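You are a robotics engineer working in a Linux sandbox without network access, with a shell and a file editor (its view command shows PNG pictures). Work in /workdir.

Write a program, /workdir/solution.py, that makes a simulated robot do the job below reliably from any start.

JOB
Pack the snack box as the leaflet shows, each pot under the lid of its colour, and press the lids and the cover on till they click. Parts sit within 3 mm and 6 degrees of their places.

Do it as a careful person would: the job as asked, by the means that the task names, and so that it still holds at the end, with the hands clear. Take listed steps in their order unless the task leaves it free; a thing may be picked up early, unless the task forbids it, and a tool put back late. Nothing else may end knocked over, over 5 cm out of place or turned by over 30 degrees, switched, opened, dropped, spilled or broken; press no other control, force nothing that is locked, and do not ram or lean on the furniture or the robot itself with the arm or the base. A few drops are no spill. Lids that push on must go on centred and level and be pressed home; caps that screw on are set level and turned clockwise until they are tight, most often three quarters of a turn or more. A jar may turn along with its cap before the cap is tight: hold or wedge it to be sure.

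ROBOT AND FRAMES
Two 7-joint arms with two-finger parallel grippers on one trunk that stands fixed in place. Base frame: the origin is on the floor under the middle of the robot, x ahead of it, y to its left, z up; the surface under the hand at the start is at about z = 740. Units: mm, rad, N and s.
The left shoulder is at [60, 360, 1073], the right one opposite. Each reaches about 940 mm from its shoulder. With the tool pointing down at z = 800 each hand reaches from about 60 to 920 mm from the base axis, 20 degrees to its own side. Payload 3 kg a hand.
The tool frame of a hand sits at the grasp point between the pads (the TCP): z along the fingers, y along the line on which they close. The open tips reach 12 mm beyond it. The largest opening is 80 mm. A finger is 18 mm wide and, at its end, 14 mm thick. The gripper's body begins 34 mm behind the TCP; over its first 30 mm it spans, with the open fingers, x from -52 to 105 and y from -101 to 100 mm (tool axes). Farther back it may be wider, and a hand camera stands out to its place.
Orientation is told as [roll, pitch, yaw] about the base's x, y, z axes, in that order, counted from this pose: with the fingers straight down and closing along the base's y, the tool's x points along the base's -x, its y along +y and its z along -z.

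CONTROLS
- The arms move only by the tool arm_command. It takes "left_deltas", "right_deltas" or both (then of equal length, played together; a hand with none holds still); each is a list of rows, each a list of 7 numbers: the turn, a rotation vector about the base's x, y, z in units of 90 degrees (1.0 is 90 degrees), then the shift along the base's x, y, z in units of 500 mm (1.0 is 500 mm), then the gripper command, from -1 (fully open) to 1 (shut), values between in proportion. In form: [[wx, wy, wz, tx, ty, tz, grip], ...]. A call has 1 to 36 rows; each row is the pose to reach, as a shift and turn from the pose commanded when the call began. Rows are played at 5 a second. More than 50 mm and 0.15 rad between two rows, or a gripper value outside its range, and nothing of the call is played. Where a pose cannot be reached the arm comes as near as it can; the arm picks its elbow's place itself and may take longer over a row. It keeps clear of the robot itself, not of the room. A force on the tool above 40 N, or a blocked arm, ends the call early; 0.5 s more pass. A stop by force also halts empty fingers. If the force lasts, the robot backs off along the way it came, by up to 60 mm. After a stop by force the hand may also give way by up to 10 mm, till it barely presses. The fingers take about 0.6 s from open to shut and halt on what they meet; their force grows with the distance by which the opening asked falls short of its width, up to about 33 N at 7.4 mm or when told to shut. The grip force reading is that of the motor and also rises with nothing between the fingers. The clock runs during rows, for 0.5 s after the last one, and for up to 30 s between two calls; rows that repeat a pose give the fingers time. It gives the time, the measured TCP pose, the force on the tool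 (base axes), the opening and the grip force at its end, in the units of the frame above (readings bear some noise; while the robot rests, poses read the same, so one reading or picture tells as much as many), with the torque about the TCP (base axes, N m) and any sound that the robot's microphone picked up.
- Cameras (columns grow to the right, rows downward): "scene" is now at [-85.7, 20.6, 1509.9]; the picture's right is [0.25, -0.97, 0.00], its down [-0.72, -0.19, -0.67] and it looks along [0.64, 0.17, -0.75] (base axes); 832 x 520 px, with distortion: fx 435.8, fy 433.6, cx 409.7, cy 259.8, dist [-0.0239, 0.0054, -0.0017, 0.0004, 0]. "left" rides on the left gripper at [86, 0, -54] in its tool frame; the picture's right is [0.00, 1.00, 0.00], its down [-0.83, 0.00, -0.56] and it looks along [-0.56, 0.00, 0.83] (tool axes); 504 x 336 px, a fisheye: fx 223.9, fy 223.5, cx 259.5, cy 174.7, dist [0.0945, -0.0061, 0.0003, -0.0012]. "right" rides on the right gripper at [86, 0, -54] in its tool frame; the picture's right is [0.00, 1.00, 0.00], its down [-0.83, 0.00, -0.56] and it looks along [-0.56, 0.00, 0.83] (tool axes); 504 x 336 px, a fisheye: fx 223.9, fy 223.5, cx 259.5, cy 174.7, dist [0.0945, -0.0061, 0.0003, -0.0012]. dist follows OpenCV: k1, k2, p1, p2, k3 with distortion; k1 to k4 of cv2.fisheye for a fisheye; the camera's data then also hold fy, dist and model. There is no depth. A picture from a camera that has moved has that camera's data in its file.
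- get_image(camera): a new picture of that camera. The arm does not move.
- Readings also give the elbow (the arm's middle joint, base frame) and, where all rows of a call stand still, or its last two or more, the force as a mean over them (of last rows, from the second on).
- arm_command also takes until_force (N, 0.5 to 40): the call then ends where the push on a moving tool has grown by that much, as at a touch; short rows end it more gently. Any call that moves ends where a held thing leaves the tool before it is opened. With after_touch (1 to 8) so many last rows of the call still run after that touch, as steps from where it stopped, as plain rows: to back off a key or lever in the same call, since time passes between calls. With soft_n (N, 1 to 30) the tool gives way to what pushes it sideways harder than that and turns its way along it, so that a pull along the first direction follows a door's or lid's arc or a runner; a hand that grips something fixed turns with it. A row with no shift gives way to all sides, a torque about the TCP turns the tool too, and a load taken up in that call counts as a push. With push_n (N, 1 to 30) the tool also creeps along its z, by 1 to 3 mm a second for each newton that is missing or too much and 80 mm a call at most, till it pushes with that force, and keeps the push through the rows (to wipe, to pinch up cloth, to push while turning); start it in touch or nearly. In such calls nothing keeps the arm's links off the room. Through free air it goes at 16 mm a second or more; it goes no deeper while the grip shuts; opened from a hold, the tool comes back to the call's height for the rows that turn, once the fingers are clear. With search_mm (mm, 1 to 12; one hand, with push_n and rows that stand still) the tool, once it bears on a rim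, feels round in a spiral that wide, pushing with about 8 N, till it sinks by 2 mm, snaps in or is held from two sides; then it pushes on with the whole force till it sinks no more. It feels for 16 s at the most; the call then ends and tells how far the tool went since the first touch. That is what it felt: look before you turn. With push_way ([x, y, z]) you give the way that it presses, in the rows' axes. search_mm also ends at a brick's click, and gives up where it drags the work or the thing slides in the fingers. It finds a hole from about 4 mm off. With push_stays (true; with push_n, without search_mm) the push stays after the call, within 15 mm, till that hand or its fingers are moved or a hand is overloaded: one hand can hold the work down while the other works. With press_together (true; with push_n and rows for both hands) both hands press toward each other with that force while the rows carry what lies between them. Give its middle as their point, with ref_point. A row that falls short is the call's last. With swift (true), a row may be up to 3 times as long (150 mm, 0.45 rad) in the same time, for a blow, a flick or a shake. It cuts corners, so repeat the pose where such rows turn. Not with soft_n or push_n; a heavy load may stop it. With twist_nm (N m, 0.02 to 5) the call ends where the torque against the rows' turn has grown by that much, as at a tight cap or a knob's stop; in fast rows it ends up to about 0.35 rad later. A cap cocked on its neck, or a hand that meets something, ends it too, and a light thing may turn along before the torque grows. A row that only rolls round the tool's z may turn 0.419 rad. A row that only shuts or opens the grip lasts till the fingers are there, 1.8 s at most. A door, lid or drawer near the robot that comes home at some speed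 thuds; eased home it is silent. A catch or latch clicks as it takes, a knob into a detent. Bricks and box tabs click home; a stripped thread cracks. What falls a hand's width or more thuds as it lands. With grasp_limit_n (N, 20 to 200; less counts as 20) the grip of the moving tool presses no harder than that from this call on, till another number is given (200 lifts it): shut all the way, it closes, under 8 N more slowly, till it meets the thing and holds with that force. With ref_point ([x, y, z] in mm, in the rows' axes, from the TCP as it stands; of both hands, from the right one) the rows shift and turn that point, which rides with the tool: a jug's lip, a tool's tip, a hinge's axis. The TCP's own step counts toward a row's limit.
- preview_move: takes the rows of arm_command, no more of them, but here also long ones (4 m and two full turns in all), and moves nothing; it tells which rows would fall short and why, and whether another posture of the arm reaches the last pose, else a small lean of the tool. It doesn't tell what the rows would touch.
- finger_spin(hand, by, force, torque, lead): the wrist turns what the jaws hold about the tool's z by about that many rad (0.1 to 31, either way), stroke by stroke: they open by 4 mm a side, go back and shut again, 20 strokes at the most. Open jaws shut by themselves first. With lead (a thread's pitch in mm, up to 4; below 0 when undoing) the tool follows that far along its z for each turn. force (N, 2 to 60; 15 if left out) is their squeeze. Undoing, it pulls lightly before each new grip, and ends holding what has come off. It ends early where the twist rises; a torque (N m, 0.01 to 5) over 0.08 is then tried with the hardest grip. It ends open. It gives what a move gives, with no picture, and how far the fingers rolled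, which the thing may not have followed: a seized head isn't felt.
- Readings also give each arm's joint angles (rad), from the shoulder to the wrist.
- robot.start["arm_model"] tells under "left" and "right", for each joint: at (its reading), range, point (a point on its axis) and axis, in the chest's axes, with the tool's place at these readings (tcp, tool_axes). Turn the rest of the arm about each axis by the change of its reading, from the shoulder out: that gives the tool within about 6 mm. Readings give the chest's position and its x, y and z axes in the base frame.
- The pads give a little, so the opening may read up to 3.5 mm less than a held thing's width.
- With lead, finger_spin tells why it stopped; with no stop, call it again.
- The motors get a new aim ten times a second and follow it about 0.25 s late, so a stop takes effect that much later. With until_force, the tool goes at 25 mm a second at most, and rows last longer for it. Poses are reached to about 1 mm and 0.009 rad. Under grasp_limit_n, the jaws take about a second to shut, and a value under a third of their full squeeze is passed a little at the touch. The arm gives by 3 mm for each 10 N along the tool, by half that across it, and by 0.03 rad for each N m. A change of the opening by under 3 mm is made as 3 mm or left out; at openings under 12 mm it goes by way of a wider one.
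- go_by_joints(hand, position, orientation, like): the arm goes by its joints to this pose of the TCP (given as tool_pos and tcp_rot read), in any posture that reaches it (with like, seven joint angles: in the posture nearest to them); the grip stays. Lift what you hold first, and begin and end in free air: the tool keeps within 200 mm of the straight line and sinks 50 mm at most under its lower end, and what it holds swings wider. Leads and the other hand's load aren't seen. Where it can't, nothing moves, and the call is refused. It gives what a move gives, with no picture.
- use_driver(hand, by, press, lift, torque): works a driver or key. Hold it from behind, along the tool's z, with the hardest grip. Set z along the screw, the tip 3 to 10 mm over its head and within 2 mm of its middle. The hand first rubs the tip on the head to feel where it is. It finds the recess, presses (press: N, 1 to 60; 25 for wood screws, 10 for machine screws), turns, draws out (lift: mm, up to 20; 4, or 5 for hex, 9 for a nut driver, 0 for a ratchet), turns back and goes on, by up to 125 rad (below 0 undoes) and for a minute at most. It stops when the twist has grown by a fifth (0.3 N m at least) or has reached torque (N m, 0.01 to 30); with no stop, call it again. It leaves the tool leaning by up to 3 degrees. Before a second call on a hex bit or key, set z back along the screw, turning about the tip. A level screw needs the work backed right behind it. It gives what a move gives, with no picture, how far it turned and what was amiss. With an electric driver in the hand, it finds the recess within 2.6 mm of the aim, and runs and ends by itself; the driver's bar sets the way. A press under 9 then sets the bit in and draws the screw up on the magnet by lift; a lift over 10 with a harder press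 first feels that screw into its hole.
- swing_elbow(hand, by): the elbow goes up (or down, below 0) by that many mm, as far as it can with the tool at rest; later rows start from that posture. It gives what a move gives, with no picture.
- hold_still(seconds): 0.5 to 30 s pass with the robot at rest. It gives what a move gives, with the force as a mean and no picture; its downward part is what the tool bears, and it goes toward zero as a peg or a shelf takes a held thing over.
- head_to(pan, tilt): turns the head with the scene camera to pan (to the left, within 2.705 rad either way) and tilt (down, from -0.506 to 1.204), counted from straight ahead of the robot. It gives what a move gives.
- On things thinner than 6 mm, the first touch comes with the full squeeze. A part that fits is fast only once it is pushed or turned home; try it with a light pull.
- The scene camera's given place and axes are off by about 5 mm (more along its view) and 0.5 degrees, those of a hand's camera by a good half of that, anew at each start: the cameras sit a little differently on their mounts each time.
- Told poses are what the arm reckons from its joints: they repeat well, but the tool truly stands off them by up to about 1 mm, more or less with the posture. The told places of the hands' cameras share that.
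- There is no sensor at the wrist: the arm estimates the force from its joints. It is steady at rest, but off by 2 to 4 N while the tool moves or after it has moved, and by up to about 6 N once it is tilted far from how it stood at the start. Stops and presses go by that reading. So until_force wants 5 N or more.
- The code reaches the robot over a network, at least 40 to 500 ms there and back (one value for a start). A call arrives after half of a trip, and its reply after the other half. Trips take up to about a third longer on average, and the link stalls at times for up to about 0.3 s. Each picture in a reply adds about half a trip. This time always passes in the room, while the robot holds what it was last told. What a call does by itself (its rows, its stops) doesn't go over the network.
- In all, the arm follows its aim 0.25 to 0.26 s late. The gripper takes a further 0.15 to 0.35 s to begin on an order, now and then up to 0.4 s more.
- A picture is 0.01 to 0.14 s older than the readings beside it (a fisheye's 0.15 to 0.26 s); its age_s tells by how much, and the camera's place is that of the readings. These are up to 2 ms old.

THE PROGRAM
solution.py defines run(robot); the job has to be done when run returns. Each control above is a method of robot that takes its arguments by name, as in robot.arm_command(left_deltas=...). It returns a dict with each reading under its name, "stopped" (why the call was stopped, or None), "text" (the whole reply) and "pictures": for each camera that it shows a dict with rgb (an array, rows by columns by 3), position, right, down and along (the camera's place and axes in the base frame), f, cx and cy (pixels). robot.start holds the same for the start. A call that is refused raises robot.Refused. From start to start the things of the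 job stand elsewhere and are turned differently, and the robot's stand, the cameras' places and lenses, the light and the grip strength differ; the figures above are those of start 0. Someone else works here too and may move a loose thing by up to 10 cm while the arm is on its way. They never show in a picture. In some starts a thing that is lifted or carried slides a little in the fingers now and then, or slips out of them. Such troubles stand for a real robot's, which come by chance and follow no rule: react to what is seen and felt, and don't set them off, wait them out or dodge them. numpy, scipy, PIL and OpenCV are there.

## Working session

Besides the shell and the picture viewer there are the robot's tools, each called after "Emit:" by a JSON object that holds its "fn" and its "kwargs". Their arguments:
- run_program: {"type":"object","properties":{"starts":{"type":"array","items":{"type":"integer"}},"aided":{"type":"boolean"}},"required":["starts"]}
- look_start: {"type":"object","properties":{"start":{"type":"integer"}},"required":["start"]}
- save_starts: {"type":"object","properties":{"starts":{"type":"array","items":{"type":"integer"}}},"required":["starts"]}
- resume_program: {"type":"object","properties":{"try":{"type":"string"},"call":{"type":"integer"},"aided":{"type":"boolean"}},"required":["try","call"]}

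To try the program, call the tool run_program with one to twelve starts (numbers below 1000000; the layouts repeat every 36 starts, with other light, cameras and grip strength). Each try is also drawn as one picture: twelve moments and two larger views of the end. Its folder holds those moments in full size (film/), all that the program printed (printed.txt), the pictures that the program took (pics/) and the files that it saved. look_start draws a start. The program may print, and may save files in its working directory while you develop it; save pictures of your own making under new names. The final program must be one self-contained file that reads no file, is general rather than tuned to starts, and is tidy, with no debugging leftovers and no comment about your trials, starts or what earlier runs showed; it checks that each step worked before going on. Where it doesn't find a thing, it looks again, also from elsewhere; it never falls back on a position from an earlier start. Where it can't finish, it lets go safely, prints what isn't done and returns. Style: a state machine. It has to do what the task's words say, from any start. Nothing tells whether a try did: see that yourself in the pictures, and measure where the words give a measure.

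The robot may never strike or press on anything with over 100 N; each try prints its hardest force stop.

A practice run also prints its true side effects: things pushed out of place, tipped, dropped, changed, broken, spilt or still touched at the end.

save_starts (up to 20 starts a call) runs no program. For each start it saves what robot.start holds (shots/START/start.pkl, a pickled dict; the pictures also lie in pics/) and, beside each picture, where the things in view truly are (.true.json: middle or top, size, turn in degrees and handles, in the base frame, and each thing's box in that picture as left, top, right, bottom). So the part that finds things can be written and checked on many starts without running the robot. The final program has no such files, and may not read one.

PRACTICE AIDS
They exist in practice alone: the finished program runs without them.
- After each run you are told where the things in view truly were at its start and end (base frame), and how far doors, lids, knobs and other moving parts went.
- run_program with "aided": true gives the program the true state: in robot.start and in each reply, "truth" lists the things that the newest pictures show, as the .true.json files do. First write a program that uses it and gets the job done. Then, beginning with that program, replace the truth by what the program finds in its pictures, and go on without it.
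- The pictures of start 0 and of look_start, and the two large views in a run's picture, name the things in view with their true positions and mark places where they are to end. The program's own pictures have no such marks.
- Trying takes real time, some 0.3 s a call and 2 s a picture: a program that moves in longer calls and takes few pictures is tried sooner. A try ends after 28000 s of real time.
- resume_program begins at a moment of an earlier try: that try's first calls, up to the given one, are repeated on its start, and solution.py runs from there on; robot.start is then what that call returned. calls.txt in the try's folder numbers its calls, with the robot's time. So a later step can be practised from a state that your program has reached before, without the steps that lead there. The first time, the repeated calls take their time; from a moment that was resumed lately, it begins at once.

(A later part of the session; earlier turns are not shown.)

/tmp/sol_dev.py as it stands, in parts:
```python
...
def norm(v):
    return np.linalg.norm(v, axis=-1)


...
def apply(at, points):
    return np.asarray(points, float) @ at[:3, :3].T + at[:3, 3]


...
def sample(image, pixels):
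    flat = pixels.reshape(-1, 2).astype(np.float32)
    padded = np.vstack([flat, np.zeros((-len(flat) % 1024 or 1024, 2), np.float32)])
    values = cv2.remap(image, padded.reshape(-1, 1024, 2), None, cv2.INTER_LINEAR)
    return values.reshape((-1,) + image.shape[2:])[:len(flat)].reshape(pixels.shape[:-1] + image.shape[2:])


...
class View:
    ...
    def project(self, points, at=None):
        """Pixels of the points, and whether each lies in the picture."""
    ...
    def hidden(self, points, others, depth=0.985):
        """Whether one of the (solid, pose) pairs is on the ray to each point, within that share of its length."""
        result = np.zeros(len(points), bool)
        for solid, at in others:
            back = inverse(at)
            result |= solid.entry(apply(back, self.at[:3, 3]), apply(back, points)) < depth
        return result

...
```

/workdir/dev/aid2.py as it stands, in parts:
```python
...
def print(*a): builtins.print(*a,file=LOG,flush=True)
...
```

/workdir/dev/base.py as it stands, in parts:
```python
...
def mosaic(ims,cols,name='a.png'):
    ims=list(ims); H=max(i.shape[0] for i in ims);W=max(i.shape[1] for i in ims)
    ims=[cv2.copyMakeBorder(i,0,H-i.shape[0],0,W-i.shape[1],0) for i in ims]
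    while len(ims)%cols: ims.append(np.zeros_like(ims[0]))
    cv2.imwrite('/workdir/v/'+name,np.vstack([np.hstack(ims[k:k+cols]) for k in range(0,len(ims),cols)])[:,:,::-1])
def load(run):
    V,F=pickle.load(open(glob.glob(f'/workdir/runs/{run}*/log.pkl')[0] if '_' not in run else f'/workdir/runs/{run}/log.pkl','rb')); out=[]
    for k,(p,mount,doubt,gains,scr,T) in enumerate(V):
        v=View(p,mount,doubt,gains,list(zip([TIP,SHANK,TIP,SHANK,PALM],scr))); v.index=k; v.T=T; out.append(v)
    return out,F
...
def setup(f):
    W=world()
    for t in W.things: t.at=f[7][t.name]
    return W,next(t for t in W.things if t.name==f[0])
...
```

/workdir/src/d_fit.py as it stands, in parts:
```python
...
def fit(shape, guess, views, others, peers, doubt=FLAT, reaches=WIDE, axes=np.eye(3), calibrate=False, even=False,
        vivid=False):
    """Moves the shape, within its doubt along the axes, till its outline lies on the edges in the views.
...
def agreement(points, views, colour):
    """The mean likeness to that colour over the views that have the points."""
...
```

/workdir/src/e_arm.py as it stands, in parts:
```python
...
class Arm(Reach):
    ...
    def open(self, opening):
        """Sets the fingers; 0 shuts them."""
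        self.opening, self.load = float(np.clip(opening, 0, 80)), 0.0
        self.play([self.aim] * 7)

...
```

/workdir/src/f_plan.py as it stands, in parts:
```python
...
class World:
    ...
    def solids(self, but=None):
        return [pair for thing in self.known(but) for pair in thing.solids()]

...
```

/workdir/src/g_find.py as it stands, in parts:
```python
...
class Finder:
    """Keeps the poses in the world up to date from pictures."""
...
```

```bash
cd /workdir && cat > dev/last.py <<'EOF'
# usage: last.py run name view... : crops round a thing's true place
exec(open('/workdir/dev/base.py').read())
V,F=load(sys.argv[1]); name=sys.argv[2]; ims=[]
for k in sys.argv[3:]:
    v=V[int(k)]; T={}
    for w in V[:v.index+1]: T.update(w.T)
    t=T[name]; u=v.project(np.array(t['centre']))[0].astype(int); im=np.clip(v.rgb*1.1,0,255).astype(np.uint8)
    u=np.clip(u,0,[im.shape[1],im.shape[0]])
    ims.append(cv2.resize(cv2.copyMakeBorder(im,105,105,105,105,0)[u[1]:u[1]+210,u[0]:u[0]+210],None,fx=1.5,fy=1.5,interpolation=cv2.INTER_CUBIC))
    print(v.index,t)
mosaic(ims,4)
EOF
tail -42 runs/026_start0/log.txt | grep -v "^    #" | cut -c1-250; python3 dev/last.py 026_start0 "white divider" 27 28 29 30
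```

```text
RECOVER white divider left #54 t108
FIND white divider left #56 t113
   locate white divider True tumbled [0.31 0.33 0.29 0.29 0.28 0.27 0.31 0.33 0.22 0.28 0.89 0.89 0.91 0.91 0.91 0.91 0.91 0.89 0.89 0.91] err [-0.1 0.8 0.5] yaw -0.4 tilt 14/14 3s
   locate white divider False tumbled [0.33 0.22 0.22 0.00 0.30 0.22 0.00 0.00 0.21 0.29 0.00 0.00 0.00 0.00 0.00 0.00 0.00 0.00 0.00 0.00]  2s
   locate white divider True tumbled [0.43 0.44 0.43 0.43 0.45 0.16 0.15 0.45 0.43 0.44 0.91 0.27 0.28 0.45 0.43 0.92 0.93 0.32 0.30 0.24] err [-0.0 0.8 0.4] yaw -0.4 tilt 14/14 11s
   locate white divider False tumbled [0.31 0.21 0.23 0.21 0.29 0.00 0.22 0.29 0.00 0.21 0.00 0.00 0.00 0.00 0.00 0.00 0.00 0.00 0.00 0.00]  3s
   locate white divider False tumbled [0.41 0.37 0.39 0.37 0.38 0.41 0.39 0.39 0.41 0.38 0.37 0.41 0.38 0.40 0.40 0.37 0.38 0.39 0.39 0.39]  17s
FINISH white divider right #109 t220
real 204 cpu 44
27 {'name': 'white divider', 'centre': [645.0, 236.0, 773.0], 'size': [127.0, 4.0, 30.0], 'yaw': -91.0, 'tilt': 14, 'foot_top_z': [743.0, 803.0]}
28 {'name': 'white divider', 'centre': [645.0, 236.0, 773.0], 'size': [127.0, 4.0, 30.0], 'yaw': -91.0, 'tilt': 14, 'foot_top_z': [743.0, 803.0]}
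29 {'name': 'white divider', 'centre': [645.0, 236.0, 773.0], 'size': [127.0, 4.0, 30.0], 'yaw': -91.0, 'tilt': 14, 'foot_top_z': [743.0, 803.0]}
30 {'name': 'white divider', 'centre': [645.0, 236.0, 773.0], 'size': [127.0, 4.0, 30.0], 'yaw': -91.0, 'tilt': 14, 'foot_top_z': [743.0, 803.0]}
```

View /workdir/v/a.png

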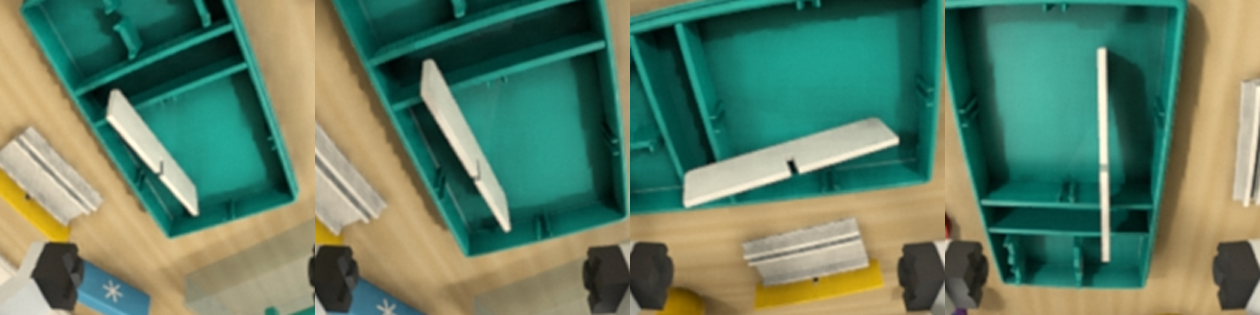

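```bash
cd /workdir && grep -n -A32 "  DROP" runs/026_start30/log.txt | grep -v "^[0-9]*-    #" | cut -c1-40,130-250 | head -20; n=$(grep -n "^DRAG" runs/026_start30/log.txt | head -1 | cut -d: -f1); sed -n "$((n-3)),$((n+30))p" runs/026_start30/log.txt | cut -c1-170 | sed 's/\[0\.[0-9 .]*\] err/ err/'; python3 dev/last.py 026_start30 "white divider" 28 31 33 34 | tail -4
```

```text
60:  DROP at 5/16
63-RECOVER white divider left #54 t108
66-FIND white divider left #56 t112
70-   locate white divider True tumbled 99 1s
74-   locate white divider True tumbled 99 1s
75-PLAN white divider left #68 t134
76-  pick DRAG left c3 lean0 slack132 op
77-APPROACH white divider left #68 t134
79-   fit white divider v[31] s0.91 n80 
80-DRAG white divider left #70 t141
83-  LOW 3.8
86-FIND white divider left #74 t153
90-   locate white divider True tumbled 5 1s
APPROACH white divider left #68 t134
    #69 l 16 d [7.9 19.4 -28.4] -> [703.3 208.3 816.1] F [1.5 -1.5 -0.8] w 0.0 J [0.6 0.7 -0.4]  
   fit white divider v[31] s0.91 n80 moved [0.9 -0.1 0.1] err [1.4 -0.8 -1.6] yaw -0.3 tilt 90/99 
DRAG white divider left #70 t141
    #71 l 4 d [0.9 -0.1 -44.8] -> [704.2 208.2 771.4] F [1.8 -0.4 -2.3] w 0.0 J [0.6 0.8 -0.4]  
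    #72 l 17 d [0.0 -0.0 -29.0] -> [704.7 208.1 760.3] F [-1.0 1.2 -0.1] w 0.0 J [0.6 0.9 -0.4] STOP row 9  the force on the tool changed b 
  LOW 3.8
    #73 l 24 d [-17.9 -98.4 -1.5] -> [686.3 109.9 758.8] F [0.8 0.4 0.3] w 0.0 J [0.7 0.9 -0.4]  
    #74 l 8 d [0.0 0.0 50.0] -> [686.6 110.1 808.1] F [-0.4 -0.6 -2.8] w 0.0 J [0.7 0.8 -0.4]  
FIND white divider left #74 t153
    #75 l 14 d [-40.3 -51.4 102.6] -> [646.3 58.4 910.6] F [1.7 1.1 -2.3] w 0.0 J [1.1 0.6 -0.7]  
    #77 l 15 d [-20.3 76.1 0.2] -> [626.0 134.8 911.3] F [0.6 -0.3 -1.3] w 0.0 J [0.9 0.4 -0.5]  
    #79 l 15 d [67.9 39.9 -0.0] -> [693.9 174.5 911.4] F [1.4 0.9 -1.3] w 0.0 J [0.5 0.5 -0.3]  
   locate white divider True tumbled  err [1.0 0.2 -1.6] yaw -0.2 tilt 90/95 1s
    #81 l 6 d [0.2 -24.5 -66.4] -> [693.5 150.3 844.7] F [1.6 0.0 -1.6] w 0.0 J [0.5 0.7 -0.2]  
    #83 l 16 d [-22.8 -12.4 0.1] -> [671.3 137.7 845.2] F [2.5 0.9 -1.8] w 0.0 J [0.8 0.7 -0.5]  
    #85 l 16 d [8.2 -24.7 -0.1] -> [679.5 112.9 844.8] F [0.7 -0.1 -1.0] w 0.0 J [1.0 0.8 -0.7]  
   locate white divider True tumbled  err [0.7 0.0 -1.6] yaw -0.2 tilt 90/95 1s
PLAN white divider left #86 t174
  pick PASS left c28 lean0 slack114 open44 [-34.0 -10.9 15.0]
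APPROACH white divider left #86 t174
    #87 l 26 d [6.0 -16.6 -31.5] -> [685.4 96.2 813.7] F [1.1 0.8 -0.7] w 44.0 J [0.6 0.8 -0.2]  
   fit white divider v[38] s0.92 n133 moved [-0.2 0.1 0.1] err [0.5 0.2 -1.5] yaw -0.2 tilt 90/95 
GRASP white divider left #88 t182
    #89 l 3 d [-0.1 0.1 -10.0] -> [685.2 97.1 803.2] F [1.6 -0.2 -0.5] w 44.0 J [0.6 0.8 -0.2]  
    #90 l 12 d [0.0 -0.2 -49.9] -> [685.6 96.9 765.7] F [1.1 1.2 0.5] w 44.0 J [0.6 0.8 -0.2] STOP row 9  the force on the tool changed b 
  LOW 12.3
    #91 l 7 d [-0.3 -0.5 -12.3] -> [685.5 96.4 765.6] F [1.4 -0.4 -1.3] w 44.0 J [0.6 0.8 -0.2] STOP row 3  the force on the tool changed b 
  LOW 12.2
    #92 l 9 d [0.0 0.0 60.0] -> [685.2 96.3 825.8] F [0.2 1.3 -2.0] w 44.0 J [0.6 0.7 -0.2]  
FIND white divider left #92 t189
    #93 l 8 d [9.9 98.6 85.6] -> [695.1 195.6 911.2] F [1.6 0.4 -0.5] w 44.0 J [0.5 0.5 -0.2]  
    #95 l 15 d [-66.7 -42.1 0.0] -> [627.8 152.9 910.9] F [1.3 -1.1 -1.4] w 44.0 J [0.8 0.4 -0.5]  
    #97 l 15 d [22.8 -75.4 0.1] -> [651.5 77.9 911.2] F [-0.4 0.4 -0.9] w 44.0 J [1.0 0.6 -0.6]  
28 {'name': 'white divider', 'centre': [703.0, 209.0, 744.0], 'size': [127.0, 4.0, 30.0], 'yaw': -100.0, 'tilt': 99, 'foot_top_z': [740.0, 749.0]}
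31 {'name': 'white divider', 'centre': [703.0, 209.0, 744.0], 'size': [127.0, 4.0, 30.0], 'yaw': -100.0, 'tilt': 99, 'foot_top_z': [740.0, 749.0]}
33 {'name': 'white divider', 'centre': [689.0, 130.0, 744.0], 'size': [127.0, 4.0, 30.0], 'yaw': -97.0, 'tilt': 95, 'foot_top_z': [740.0, 748.0]}
34 {'name': 'white divider', 'centre': [689.0, 130.0, 744.0], 'size': [127.0, 4.0, 30.0], 'yaw': -97.0, 'tilt': 95, 'foot_top_z': [740.0, 748.0]}
```

View /workdir/v/a.png

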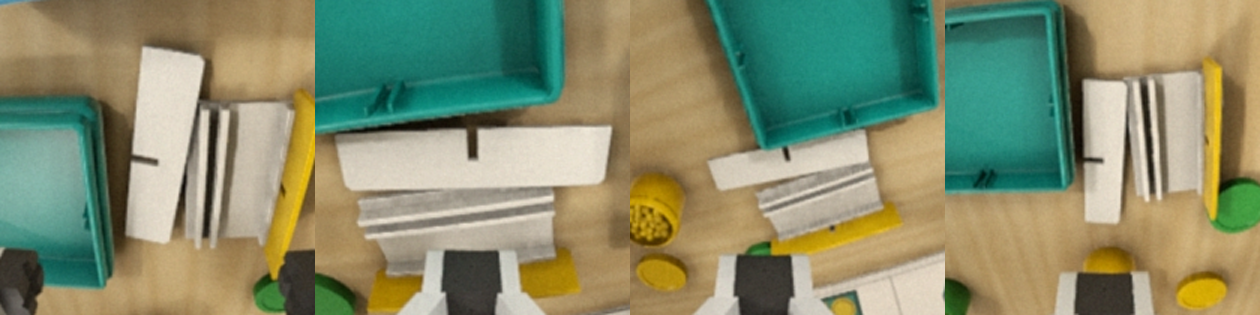

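```bash
cd /workdir && f=runs/026_start31/log.txt; a=$(grep -n "DROP" $f | sed -n 2p | cut -d: -f1); b=$(grep -n "RESULT yellow" $f | head -1 | cut -d: -f1); sed -n "${a},${b}p" $f | grep -v "^    #" | grep -v "fit box\|preview" | cut -c1-260 | sed 's/tumbled \[\(.\{0,110\}\)[^]]*\]/[\1]/' | cut -c1-200
```

```text
  DROP at 9/12
RECOVER yellow divider left #137 t295
FIND yellow divider left #139 t300
   locate yellow divider True [0.37 0.33 0.30 0.34 0.29 0.28 0.27 0.24 0.29 0.26 0.56 0.56 0.50 0.56 0.67 0.68 0.66 0.86 0.80 0.81] err [0.4 ] yaw -0.3 tilt 86/85 2s
   locate yellow divider True [0.16 0.17 0.15 0.15 0.12 0.14 0.33 0.13 0.13 0.16 0.64 0.65 0.66 0.45 0.66 0.52 0.46 0.47 0.47 0.58] err [-9.0] yaw -0.5 tilt 157/85 2s
PLAN yellow divider left #151 t322
  pick PASS left c29 lean23 slack198 open26 [0.0 -0.0 3.5]
APPROACH yellow divider left #151 t322
   fit yellow divider v[53] s0.45 n96 moved [-0.8 -0.2 0.0] err [-9.8 2.6 13.7] yaw -0.4 tilt 157/85 
FIND yellow divider left #153 t327
   locate yellow divider True [0.29 0.25 0.27 0.26 0.24 0.27 0.26 0.25 0.25 0.34 0.70 0.59 0.69 0.53 0.57 0.56 0.66 0.53 0.70 0.61] err [-9.6] yaw -0.3 tilt 159/85 2s
   locate yellow divider True [0.18 0.18 0.36 0.35 0.16 0.35 0.36 0.35 0.34 0.17 0.66 0.57 0.68 0.48 0.54 0.52 0.49 0.49 0.67 0.83] err [0.5 ] yaw -0.6 tilt 95/85 2s
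PLAN yellow divider left #165 t349
  pick PASS left c28 lean16 slack220 open52 [-34.0 11.0 15.0]
APPROACH yellow divider left #165 t349
   fit yellow divider v[60] s0.84 n118 moved [-0.7 0.9 0.0] err [-0.2 1.0 -0.1] yaw -0.5 tilt 95/85 
GRASP yellow divider left #167 t354
  LOW -0.3
   fit yellow divider v[61] s0.90 n144 moved [-0.1 -0.2 -0.1] err [-0.3 0.8 -0.2] yaw -0.6 tilt 95/85 
HANDOVER yellow divider left #173 t364
   fit yellow divider v[62] s0.99 n116 moved [0.2 1.5 -0.7] err [1.1 1.5 -0.5] yaw 1.3 tilt 50/129 
  UNWIND
CARRY yellow divider right #188 t405
INSERT yellow divider right #189 t409
   fit yellow divider v[63] s0.78 n426 moved [0.2 -0.7 -0.2] err [0.8 0.1 -1.5] yaw 0.1 tilt 1/179 
   fit yellow divider v[63] s0.78 n421 moved [0.1 0.3 -1.6] err [0.7 1.1 -2.9] yaw 0.1 tilt 1/179 
   fit yellow divider v[63] s0.80 n420 moved [0.4 -1.4 -1.5] err [0.9 0.1 -2.8] yaw 0.0 tilt 3/179 
  LOW 13.9
  LOW 12.6
  LOW 11.7
  LOW 11.3
  LOW 10.6
   fit yellow divider v[64] s0.36 n428 moved [0.1 -0.3 0.0] err [1.0 1.5 -5.4] yaw -0.4 tilt 0/177 
   fit yellow divider v[64] s0.67 n425 moved [0.1 0.1 0.5] err [0.7 3.5 -5.0] yaw -0.3 tilt 6/177 
   fit yellow divider v[64] s0.62 n433 moved [0.3 -1.4 2.3] err [1.0 1.6 -3.1] yaw -0.4 tilt 4/177 
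  LOW 26.5
  LOW 24.9
  LOW 24.2
  LOW 23.6
  LOW 23.1
   fit yellow divider v[65] s0.38 n426 moved [0.1 -0.9 -0.2] err [-0.1 2.7 -9.2] yaw 0.2 tilt 6/178 
   fit yellow divider v[65] s0.31 n426 moved [0.0 -0.5 -0.1] err [-0.2 3.4 -9.0] yaw 0.2 tilt 5/178 
   fit yellow divider v[65] s0.31 n425 moved [0.0 -0.5 -0.1] err [-0.2 3.4 -9.0] yaw 0.2 tilt 5/178 
  LOW 22.8
  LOW 7.2
  LOW 5.8
CHECK yellow divider right #221 t511
   fit yellow divider v[66, 67] s0.52 n225 moved [0.8 0.1 0.3] err [0.5 3.9 -16.1] yaw -0.1 tilt 1/171 
   fit yellow divider v[66, 67] s0.59 n220 moved [3.1 -2.7 5.8] err [1.5 0.6 -10.6] yaw -0.3 tilt 4/171 
  RESULT yellow divider True misfit 0.34 seen [-0.0 0.8 0.0] true [4.0 0.9 7.0] yaw 0 tilt 171
```

```bash
cd /workdir && f=runs/026_start12/log.txt; a=$(grep -n "^HANDOVER yellow" $f | head -1 | cut -d: -f1); b=$(grep -n "RESULT yellow divider True" $f | head -1 | cut -d: -f1); sed -n "${a},${b}p" $f | grep -v "^    #" | grep -v "preview\|NEXT\|PLAN\|CARRY\|locate\|APPROACH\|GRASP" | sed 's/yellow divider/yd/; s/ moved [^]]*\]//' | awk '/LOW/{printf " %s",$2; l=1; next} {if(l)print ""; l=0; print}' | awk '/fit yd/{k=$3; if(k==p){buf=buf" | "$4" "$7" "$8" "$9" "$13; next} if(buf)print buf; buf=$0; p=k; next} {if(buf)print buf; buf=""; p=""; print}' | cut -c1-170 | head -62; grep -h -B2 "RESULT .* divider" runs/02[0-6]*/log.txt | grep "fit .* divider" | awk '{print $6}' | paste - - | awk '{printf "%s ", substr($1,2)}'
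```

```text
HANDOVER yd left #95 t195
   fit yd v[38] s0.87 n86 err [0.4 1.0 0.6] yaw 0.2 tilt 57/59 
INSERT yd right #108 t230
   fit yd v[39] s1.00 n371 err [-0.4 -0.5 -0.3] yaw 0.2 tilt 0/1  | s1.00 [-0.1 -0.5 0.2] 0/1 | s1.00 [-0.3 -0.5 -0.2] 0/1
   fit box v[39] s0.94 n258 err [1.5 -0.7 0.2] yaw -0.1 tilt 0/0 
 9.3 6.5
   fit yd v[40] s1.00 n369 err [-2.2 -1.3 -8.8] yaw 0.2 tilt 0/7  | s0.99 [-3.0 -1.7 -8.0] 3/7 | s0.99 [-1.7 -1.3 -4.9] 5/7
   fit box v[40] s0.94 n257 err [2.0 -1.1 0.4] yaw -0.2 tilt 0/0 
 21.5 5.6 -0.4
CHECK yd right #121 t262
   fit box v[41, 42] s0.77 n391 err [1.7 -1.8 0.4] yaw -0.5 tilt 0/0 
   fit yd v[41, 42] s0.48 n206 err [-4.0 -0.0 -14.8] yaw 0.5 tilt 0/9  | 42] err [-0.4 1.6 tilt
  RESULT yd False misfit 3.29 seen [-6.0 -3.6 9.1] true [-4.5 1.9 7.0] yaw 0 tilt 9
  pick PACK left c3 lean10 slack239 open26 [-16.0 0.0 26.5]
   fit yd v[43] s0.93 n107 err [-0.4 2.0 -6.7] yaw -0.1 tilt 10/9 
 0.1
   fit yd v[44] s0.89 n151 err [-0.8 2.8 -6.7] yaw -0.1 tilt 10/9 
INSERT yd left #136 t297
   fit yd v[45] s0.84 n366 err [-1.8 -0.9 -6.0] yaw -0.7 tilt 0/1  | s0.84 [-1.1 -0.7 -1.3] 0/1 | s0.97 [-0.9 -0.6 -1.6] 3/1
   fit box v[45] s0.93 n184 err [0.8 -0.6 0.4] yaw 0.1 tilt 0/0 
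 38.4 23.4 20.1 19.6 19.0
   fit yd v[46] s0.87 n395 err [-0.4 -0.7 0.3] yaw 0.2 tilt 0/2  | s0.99 [-0.5 -0.7 2.1] 3/2 | s0.96 [-0.4 -0.7 4.2] 4/2
   fit box v[46] s0.95 n188 err [0.3 -0.5 0.5] yaw -0.4 tilt 0/0 
 22.7 19.2 19.3 18.9 18.4
   fit yd v[47] s0.87 n395 err [0.1 -1.0 -0.5] yaw -0.4 tilt 0/2  | s0.98 [0.1 -1.0 1.4] 3/2 | s0.96 [0.1 -0.9 3.0] 4/2
   fit box v[47] s0.95 n186 err [1.0 -0.5 1.0] yaw -0.1 tilt 0/0 
 37.9 22.6 22.6 22.5 22.6
   fit yd v[48] s0.92 n396 err [-1.1 -0.9 -0.2] yaw -0.4 tilt 0/2  | s0.98 [-1.2 -0.8 1.8] 3/2 | s0.96 [-1.1 -0.8 3.9] 4/2
   fit box v[48] s0.96 n185 err [0.9 -0.8 0.6] yaw 0.4 tilt 0/0 
 23.0 19.5 19.0 18.4 18.2
   fit yd v[49] s0.86 n395 err [-1.1 -0.9 0.4] yaw -0.4 tilt 0/2  | s0.98 [-1.2 -0.8 2.2] 3/2 | s0.97 [-1.2 -0.7 4.2] 4/2
   fit box v[49] s0.95 n188 err [0.3 -0.7 0.5] yaw -0.5 tilt 0/0 
 39.7 39.8 39.6 39.6 39.6
STAGE yd left #196 t490
  UNWIND
 -0.8
FIND yd left #202 t512
  UNWIND
  pick PACK left c1 lean0 slack309 open26 [16.0 0.0 26.5]
   fit yd v[56] s0.99 n120 err [-0.6 -0.6 -0.1] yaw -0.3 tilt 0/0 
 -0.4
   fit yd v[57] s0.96 n156 err [-0.3 -0.8 -0.1] yaw -0.2 tilt 0/0 
INSERT yd left #225 t559
   fit yd v[58] s0.97 n369 err [-0.8 -1.1 -0.3] yaw -0.4 tilt 0/0  | s0.97 [-0.8 -1.1 -0.5] 0/0 | s0.98 [-0.8 -1.1 0.0] 1/0
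   fit box v[58] s0.95 n185 err [0.4 -0.0 0.2] yaw -0.5 tilt 0/0 
 40.2 40.1 24.9 24.7 24.9
   fit yd v[59] s0.97 n371 err [-0.9 -0.5 -0.8] yaw -0.6 tilt 0/0  | s0.97 [-0.9 -0.5 -0.7] 0/0 | s0.97 [-0.9 -0.5 -0.8] 0/0
   fit box v[59] s0.96 n186 err [0.7 0.2 0.2] yaw -0.4 tilt 0/0 
 24.3 20.9 20.4 20.4 20.6
   fit yd v[60] s0.97 n368 err [-0.5 -1.3 -0.3] yaw -0.5 tilt 0/0  | s0.98 [-0.6 -1.3 0.4] 1/0 | s0.98 [-0.6 -1.3 -0.2] 0/0
   fit box v[60] s0.97 n183 err [0.8 0.2 0.2] yaw -0.2 tilt 0/0 
 25.0 24.9 24.8 24.8 24.6
   fit yd v[61] s0.97 n369 err [-1.0 -1.4 -0.0] yaw -0.4 tilt 0/0  | s0.98 [-1.0 -1.4 0.3] 1/0 | s0.97 [-1.0 -1.4 0.0] 0/0
   fit box v[61] s0.95 n187 err [0.1 -0.0 0.3] yaw -0.1 tilt 0/0 
 39.6 23.6 20.6 20.1 20.1
   fit yd v[62] s0.97 n369 err [-1.0 -0.9 -0.4] yaw 0.0 tilt 0/0  | s0.98 [-1.1 -0.9 0.2] 1/0 | s0.98 [-1.0 -0.9 -0.3] 0/0
   fit box v[62] s0.97 n182 err [0.6 -0.2 0.3] yaw -0.1 tilt 0/0 
 39.8 40.0 40.0 40.1 40.0
STAGE yd left #285 t751
 -0.7
FIND yd left #289 t762
  UNWIND
0.95 0.96 0.98 0.97 0.97 0.96 0.98 0.98 0.97 0.97 0.96 0.95 0.89 0.90 0.98 0.82 0.94 0.82 0.95 0.96 0.96 0.95 0.87 0.95 0.90 0.90 0.96 0.95 0.58 0.96 0.92 0.97 0.96 0.88 0.48 0.94 0.94 0.92 0.94 0.94 0.90 0.52 
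```

```bash
cd /workdir && f=runs/026_start12/log.txt; grep -n -A22 "fit box v\[58\]" $f | cut -d- -f2- | cut -c1-125; grep -A14 "fit box v\[62\]" $f | cut -c1-125; python3 dev/last.py 026_start12 "white divider" 41 42 45 58 59 61 62 | cut -c1-170
```

```text
0.3] err [0.4 -0.0 0.2] yaw -0.5 tilt 0/0 
    #227 l 3 d [-0.5 0.5 -6.3] -> [513.8 75.5 810.9] F [-0.9 -0.1 1.3] w 3.2 J [0.1 0.5 0.5]  
    #228 l 32 d [-0.8 0.8 -47.1] -> [513.4 75.7 811.0] F [-0.5 -0.8 0.1] w 3.2 J [0.1 0.5 0.5] STOP row 4  the force on the t
  LOW 40.2
    #229 l 30 d [0.0 -0.0 -0.7] -> [512.7 76.7 810.8] F [-1.5 1.0 2.7] w 3.2 J [0.0 0.5 0.5]  
    #230 l 32 d [0.2 -0.2 -46.7] -> [512.8 76.7 810.9] F [-1.4 0.9 1.2] w 3.2 J [0.1 0.5 0.5] STOP row 3  the force on the to
  LOW 40.1
    #231 l 30 d [0.0 -0.0 -0.7] -> [512.7 76.3 809.5] F [-0.9 1.2 -0.1] w 3.2 J [0.1 0.5 0.5]  
    #232 l 31 d [0.0 0.1 -46.3] -> [513.8 75.9 795.7] F [-2.0 1.1 0.9] w 3.2 J [0.1 0.5 0.4] STOP row 12 the force on the too
  LOW 24.9
    #233 l 30 d [0.0 -0.0 -0.7] -> [512.3 76.7 795.8] F [-1.0 1.9 1.6] w 3.2 J [0.1 0.5 0.4]  
    #234 l 23 d [1.5 -0.8 -32.0] -> [513.3 76.0 795.5] F [0.1 1.5 1.2] w 3.2 J [0.1 0.5 0.4] STOP row 4  the force on the too
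  LOW 24.7
    #235 l 30 d [0.0 -0.0 -0.7] -> [512.4 76.9 795.7] F [1.2 3.1 2.5] w 3.2 J [0.1 0.5 0.4]  
    #236 l 22 d [0.9 -0.9 -31.9] -> [512.7 76.4 795.7] F [0.3 2.8 2.3] w 3.2 J [0.1 0.5 0.4] STOP row 3  the force on the too
  LOW 24.9
    #237 l 5 d [0.0 0.0 20.1] -> [513.2 76.3 815.6] F [-0.8 1.4 -2.4] w 3.2 J [0.0 0.5 0.5]  
   fit yellow divider v[59] s0.97 n371 moved [0.0 0.0 -0.1] err [-0.9 -0.5 -0.8] yaw -0.6 tilt 0/0 
   fit yellow divider v[59] s0.97 n371 moved [0.1 0.0 -0.0] err [-0.9 -0.5 -0.7] yaw -0.6 tilt 0/0 
   fit yellow divider v[59] s0.97 n369 moved [0.0 0.0 -0.1] err [-0.9 -0.5 -0.8] yaw -0.6 tilt 0/0 
   fit box v[59] s0.96 n186 moved [0.3 0.2 -0.0] err [0.7 0.2 0.2] yaw -0.4 tilt 0/0 
    #239 l 3 d [1.0 -1.0 -5.8] -> [514.2 75.1 809.5] F [-1.4 1.0 -0.7] w 3.2 J [0.0 0.5 0.5]  
    #240 l 31 d [-0.1 0.1 -45.9] -> [514.3 75.1 795.2] F [-1.4 0.8 -1.5] w 3.2 J [0.1 0.5 0.5] STOP row 12 the force on the t
   fit box v[62] s0.97 n182 moved [-1.5 -0.1 0.0] err [0.6 -0.2 0.3] yaw -0.1 tilt 0/0 
    #275 l 3 d [0.3 2.6 -5.8] -> [513.8 77.5 810.8] F [-0.6 0.9 1.8] w 3.2 J [0.0 0.5 0.5]  
    #276 l 31 d [-0.1 0.1 -46.2] -> [513.9 77.5 810.8] F [-0.3 1.7 0.0] w 3.2 J [0.0 0.5 0.5] STOP row 4  the force on the to
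  LOW 39.8
    #277 l 30 d [0.0 -0.0 -0.7] -> [513.2 77.8 811.0] F [0.0 0.8 1.6] w 3.2 J [0.0 0.5 0.5]  
    #278 l 31 d [0.2 -0.1 -46.3] -> [513.1 77.7 811.0] F [-0.9 0.4 -0.2] w 3.2 J [0.0 0.5 0.5] STOP row 3  the force on the t
  LOW 40.0
    #279 l 30 d [0.0 -0.0 -0.7] -> [513.4 77.5 810.9] F [-1.9 -0.6 2.4] w 3.2 J [0.0 0.5 0.5]  
    #280 l 32 d [-0.1 0.1 -46.4] -> [513.4 77.5 811.0] F [-2.6 -0.9 2.0] w 3.2 J [0.0 0.5 0.5] STOP row 4  the force on the t
  LOW 40.0
    #281 l 30 d [0.0 -0.0 -0.7] -> [513.0 78.0 811.0] F [-1.2 -1.0 2.6] w 3.2 J [0.0 0.5 0.5]  
    #282 l 32 d [0.1 -0.1 -46.4] -> [513.7 78.1 811.1] F [-1.9 -1.2 2.4] w 3.2 J [0.0 0.5 0.5] STOP row 3  the force on the t
  LOW 40.1
    #283 l 30 d [0.0 -0.0 -0.7] -> [513.4 77.9 810.9] F [-1.3 -0.9 2.6] w 3.2 J [0.0 0.5 0.5]  
    #284 l 32 d [0.1 0.1 -46.5] -> [513.4 77.9 811.0] F [-1.7 -0.8 0.9] w 3.2 J [0.0 0.5 0.5] STOP row 4  the force on the to
41 {'name': 'white divider', 'centre': [529.0, 79.0, 759.0], 'size': [127.0, 4.0, 30.0], 'yaw': -72.0, 'tilt': 0, 'foot_top_z': [744.0, 774.0]}
42 {'name': 'white divider', 'centre': [529.0, 79.0, 759.0], 'size': [127.0, 4.0, 30.0], 'yaw': -72.0, 'tilt': 0, 'foot_top_z': [744.0, 774.0]}
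45 {'name': 'white divider', 'centre': [527.0, 85.0, 771.0], 'size': [127.0, 4.0, 30.0], 'yaw': -71.0, 'tilt': 12, 'foot_top_z': [743.0, 798.0]}
58 {'name': 'white divider', 'centre': [528.0, 83.0, 770.0], 'size': [127.0, 4.0, 30.0], 'yaw': -69.0, 'tilt': 10, 'foot_top_z': [743.0, 796.0]}
59 {'name': 'white divider', 'centre': [528.0, 83.0, 770.0], 'size': [127.0, 4.0, 30.0], 'yaw': -69.0, 'tilt': 10, 'foot_top_z': [743.0, 796.0]}
61 {'name': 'white divider', 'centre': [529.0, 83.0, 770.0], 'size': [127.0, 4.0, 30.0], 'yaw': -68.0, 'tilt': 10, 'foot_top_z': [743.0, 796.0]}
62 {'name': 'white divider', 'centre': [528.0, 83.0, 769.0], 'size': [127.0, 4.0, 30.0], 'yaw': -68.0, 'tilt': 10, 'foot_top_z': [743.0, 796.0]}
```

View /workdir/v/a.png

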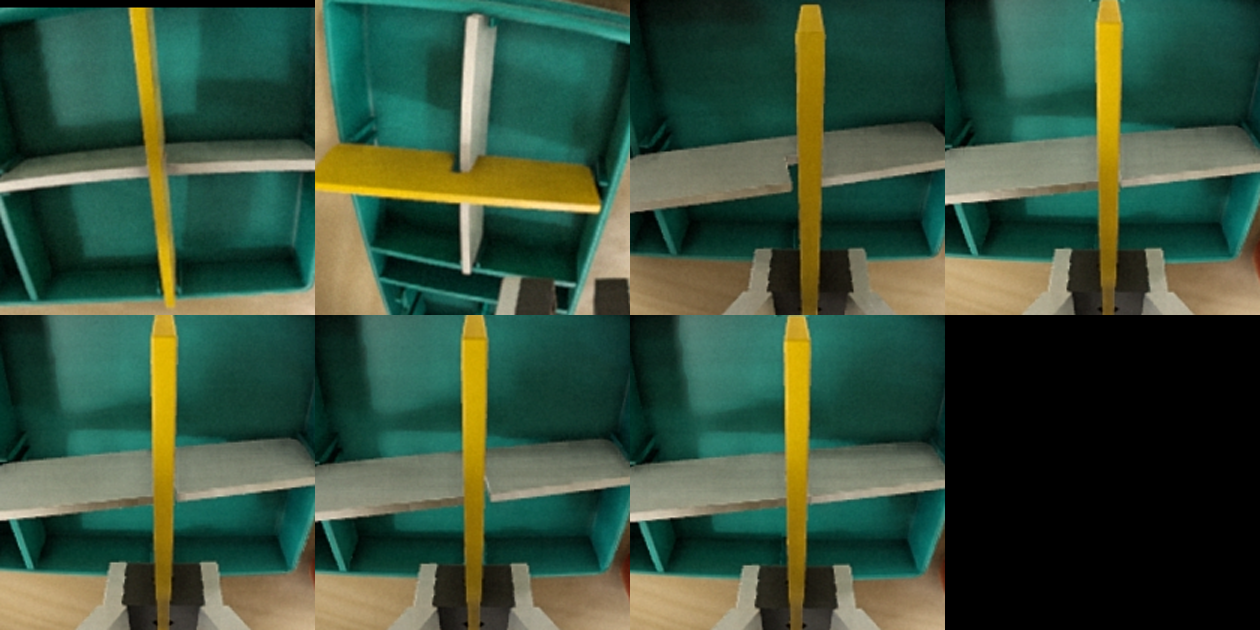

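```bash
cd /workdir && cat > dev/t23.py <<'EOF'
exec(open('/workdir/dev/base.py').read())
for run in sorted(glob.glob('/workdir/runs/02[236]*')):
    run=run.split('/')[-1]; V,F=load(run); groups={}
    for f in F:
        if 'divider' in f[0] and min(f[1])>26 and (f[6] or (len(f[1])==1 and f[3][2,3]>900)):
            k=(f[0],)+tuple(sorted(f[1]))
            if k not in groups or f[4]>groups[k][4]: groups[k]=f
    n=0; out=[]
    for k,f in groups.items():
        if f[4]<0.7 or n>7: continue
        n+=1; W,t=setup(f); fd=Finder(W); vs=[V[i] for i in f[1]]
        slot=np.array([(0,0,z) for z in (2,5,8,11)]); slot=slot if t.base else apply(t.shape.over,slot)
        a=[agreement(apply(w,slot),vs,t.shape.colour).mean() for w in (f[3],f[3]@t.shape.over)]
        s=[fd.fit(t,w,vs,(1,1,1,0.01,0.01,0.01),(2,2)).support for w in (f[3],f[3]@t.shape.over)]
        out.append('%s%d%s %+.2f/%+.2f'%(k[0][0],k[1],'h'*(len(vs)==1),a[1]-a[0],s[0]-s[1]))
    print(run,' | '.join(out))
EOF
python3 dev/t23.py; grep -h -A6 "^INSERT .* lid" runs/02[1-6]*/log.txt | grep "fit .* pot" | awk '{print $5,$6}' | sort | awk '{printf "%s/%s ",substr($1,2),substr($2,2)}' | cut -c1-400
```

```text
0.62/37 0.65/62 0.66/62 0.68/37 0.73/63 0.74/62 0.75/59 0.75/61 0.75/64 0.75/64 0.75/64 0.76/62 0.77/44 0.79/57 0.80/60 0.80/60 0.80/61 0.80/64 0.80/64 0.80/65 0.80/65 0.80/66 0.81/64 0.81/64 0.81/64 0.82/62 0.82/65 0.83/60 0.83/60 0.83/64 0.83/64 0.83/65 0.84/37 0.85/60 0.85/62 0.86/37 0.86/63 0.86/63 0.86/63 0.87/60 0.87/62 0.87/63 0.88/41 0.88/59 0.88/59 0.89/57 0.90/60 0.90/62 0.92/63 0.92/63 Traceback (most recent call last):
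  File "/workdir/dev/t23.py", line 5, in <module>
    if 'divider' in f[0] and min(f[1])>26 and (f[6] or (len(f[1])==1 and f[3][2,3]>900)):
                             ~~~^^^^^^
ValueError: min() iterable argument is empty
```

```bash
cd /workdir && sed -i "s/if 'divider' in f\[0\] and min/if 'divider' in f[0] and f[1] and min/" dev/t23.py && python3 dev/t23.py
```

```text
022_start0 w28 +0.27/+0.02 | y38 +0.02/+0.01 | y41 +0.05/+0.02 | y46h +0.00/+0.04 | y50 +0.59/+0.06 | y53 +0.63/+0.04
022_start12 y30 +0.02/+0.02 | y33 +0.10/+0.02 | y38 +0.04/+0.01 | y41 +0.16/+0.04 | y46h +0.00/-0.00
022_start3 w28 +0.59/+0.05 | w33h -0.36/+0.00 | y39 +0.10/+0.02 | y42 +0.31/+0.05 | y47 +0.18/+0.06 | y50 +0.53/+0.09 | y54 +0.06/+0.02 | y57 -0.05/+0.01
022_start7 w28 +0.54/+0.05
023_start0 w28 +0.54/+0.06 | y35 +0.68/+0.10 | w35 +0.18/+0.03 | y45 +0.00/+0.00 | y48 +0.00/+0.01 | y53h +0.00/+0.02 | y56 +0.42/+0.02
023_start12 y30 -0.08/-0.00 | y33 +0.13/+0.01 | y41 +0.46/+0.05 | y46h +0.00/+0.01
023_start17 w28 +0.25/+0.03 | y38 +0.18/+0.03 | y41 +0.09/+0.04
023_start24 w33 +0.47/+0.08 | w36 +0.10/+0.05 | y46 +0.01/+0.02 | y49 +0.05/+0.01 | y53 +0.10/+0.02 | y56 +0.23/+0.02 | y61h +0.00/-0.02
023_start28 w28 +0.91/+0.10 | w33h +0.00/-0.01 | y44 +0.31/+0.01 | y47 +0.36/+0.05 | y51 +0.26/+0.02 | y54 +0.36/+0.05 | y58 +0.00/+0.01 | y61 +0.05/+0.04
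023_start9 w28 +0.83/+0.10 | w33h +0.00/+0.03 | y39 +0.31/+0.03 | y42 +0.31/+0.04 | y47h +0.00/+0.03
026_start0 
026_start12 y30 +0.02/+0.02 | y33 +0.17/+0.02 | y38h +0.00/+0.01 | y50 +0.08/+0.03 | y53 +0.13/+0.04 | y63 +0.05/+0.04 | y66 +0.09/+0.04
026_start17 w28 +0.27/+0.04 | y38 +0.21/+0.03 | y41 +0.14/+0.02
026_start24 w28 +0.71/+0.04 | w32 +0.47/+0.08 | w35 +0.49/+0.06 | w40h +0.00/+0.02 | y46 +0.04/+0.01 | y49 +0.10/+0.02 | y53 +0.12/+0.01 | y56 +0.24/+0.03
026_start30 w28 +0.38/+0.03 | w32 +0.26/-0.00 | w35 +0.45/+0.08 | w39 +0.28/+0.02 | w42 +0.55/+0.08 | w46 +0.29/+0.06 | w49 +0.50/+0.10 | w53 +0.31/+0.03
026_start31 w33 +0.56/+0.03 | w36 +0.61/+0.07 | w41h +0.19/-0.02 | y47 +0.54/+0.05 | y50 -0.50/+0.01 | y54 +0.51/+0.02 | y57 -0.62/-0.08 | y62h -0.02/+0.03
```

```bash
cd /workdir && cat > /tmp/x.py <<'EOF'
s=open('/workdir/dev/t23.py').read()
a=s.index("        a=[agreement"); b=s.index("    print(run")
s=s[:a]+'''        def notch(w):
            tot=0
            pts=apply(w,slot[:,None]+np.arange(-9,10,1.5)[:,None]*X)
            for v in vs:
                px,inside=v.project(pts)
                ok=inside.all(1)&~v.hidden(pts[:,6],v.screens+W.solids(t))&~v.hidden(pts[:,0],v.screens+W.solids(t))&~v.hidden(pts[:,-1],v.screens+W.solids(t))
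                c=np.log(sample(v.rgb,px)+20)
                d=np.minimum(norm(c[:,4:9]-c[:,:1]),norm(c[:,4:9]-c[:,-1:])).max(1)
                tot+=(d*ok).mean()
            return tot/len(vs)
        a=[notch(w) for w in (f[3],f[3]@t.shape.over)]
        out.append('%s%d%s %.2f/%.2f'%(k[0][0],k[1],'h'*(len(vs)==1),a[0],a[1]))
'''+s[b:]
open('/workdir/dev/t23.py','w').write(s)
EOF
python3 /tmp/x.py; python3 dev/t23.py
```

```text
022_start0 w28 1.27/0.03 | y38 0.70/0.06 | y41 1.07/0.07 | y46h 0.14/0.13 | y50 0.34/0.10 | y53 0.14/0.10
022_start12 y30 0.89/0.07 | y33 1.22/0.09 | y38 1.29/0.06 | y41 1.18/0.05 | y46h 0.04/0.05
022_start3 w28 1.89/0.02 | w33h 0.17/0.28 | y39 1.25/0.07 | y42 1.65/0.07 | y47 0.69/0.10 | y50 0.84/0.15 | y54 0.96/0.05 | y57 1.27/0.06
022_start7 w28 0.55/0.09
023_start0 w28 2.40/0.01 | y35 0.18/0.07 | w35 0.63/0.09 | y45 0.74/0.06 | y48 1.29/0.06 | y53h 0.06/0.09 | y56 0.00/0.69
023_start12 y30 0.09/0.85 | y33 1.20/0.07 | y41 1.23/0.07 | y46h 0.06/0.06
023_start17 w28 0.96/0.05 | y38 0.29/0.14 | y41 0.55/0.11
023_start24 w33 0.73/0.06 | w36 1.13/0.07 | y46 0.99/0.09 | y49 1.17/0.06 | y53 1.04/0.05 | y56 1.25/0.05 | y61h 0.05/0.07
023_start28 w28 1.72/0.01 | w33h 0.04/0.14 | y44 0.00/0.00 | y47 0.00/0.05 | y51 1.12/0.08 | y54 1.47/0.13 | y58 0.90/0.08 | y61 1.27/0.08
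023_start9 w28 1.49/0.06 | w33h 0.08/0.09 | y39 0.03/0.76 | y42 1.12/0.12 | y47h 0.06/0.04
026_start0 
026_start12 y30 0.83/0.07 | y33 1.28/0.06 | y38h 0.06/0.07 | y50 0.61/0.10 | y53 0.64/0.11 | y63 0.58/0.11 | y66 0.59/0.13
026_start17 w28 0.97/0.07 | y38 0.52/0.10 | y41 0.68/0.10
026_start24 w28 1.96/0.02 | w32 1.42/0.02 | w35 1.48/0.01 | w40h 0.03/0.05 | y46 0.75/0.07 | y49 1.19/0.07 | y53 0.93/0.07 | y56 1.25/0.07
026_start30 w28 1.85/0.02 | w32 1.30/0.02 | w35 1.67/0.02 | w39 1.31/0.02 | w42 1.75/0.02 | w46 1.43/0.02 | w49 1.73/0.02 | w53 1.29/0.03
026_start31 w33 2.14/0.01 | w36 2.79/0.01 | w41h 0.34/0.16 | y47 1.15/0.05 | y50 0.00/1.28 | y54 0.91/0.00 | y57 0.05/1.65 | y62h 0.18/0.54
```

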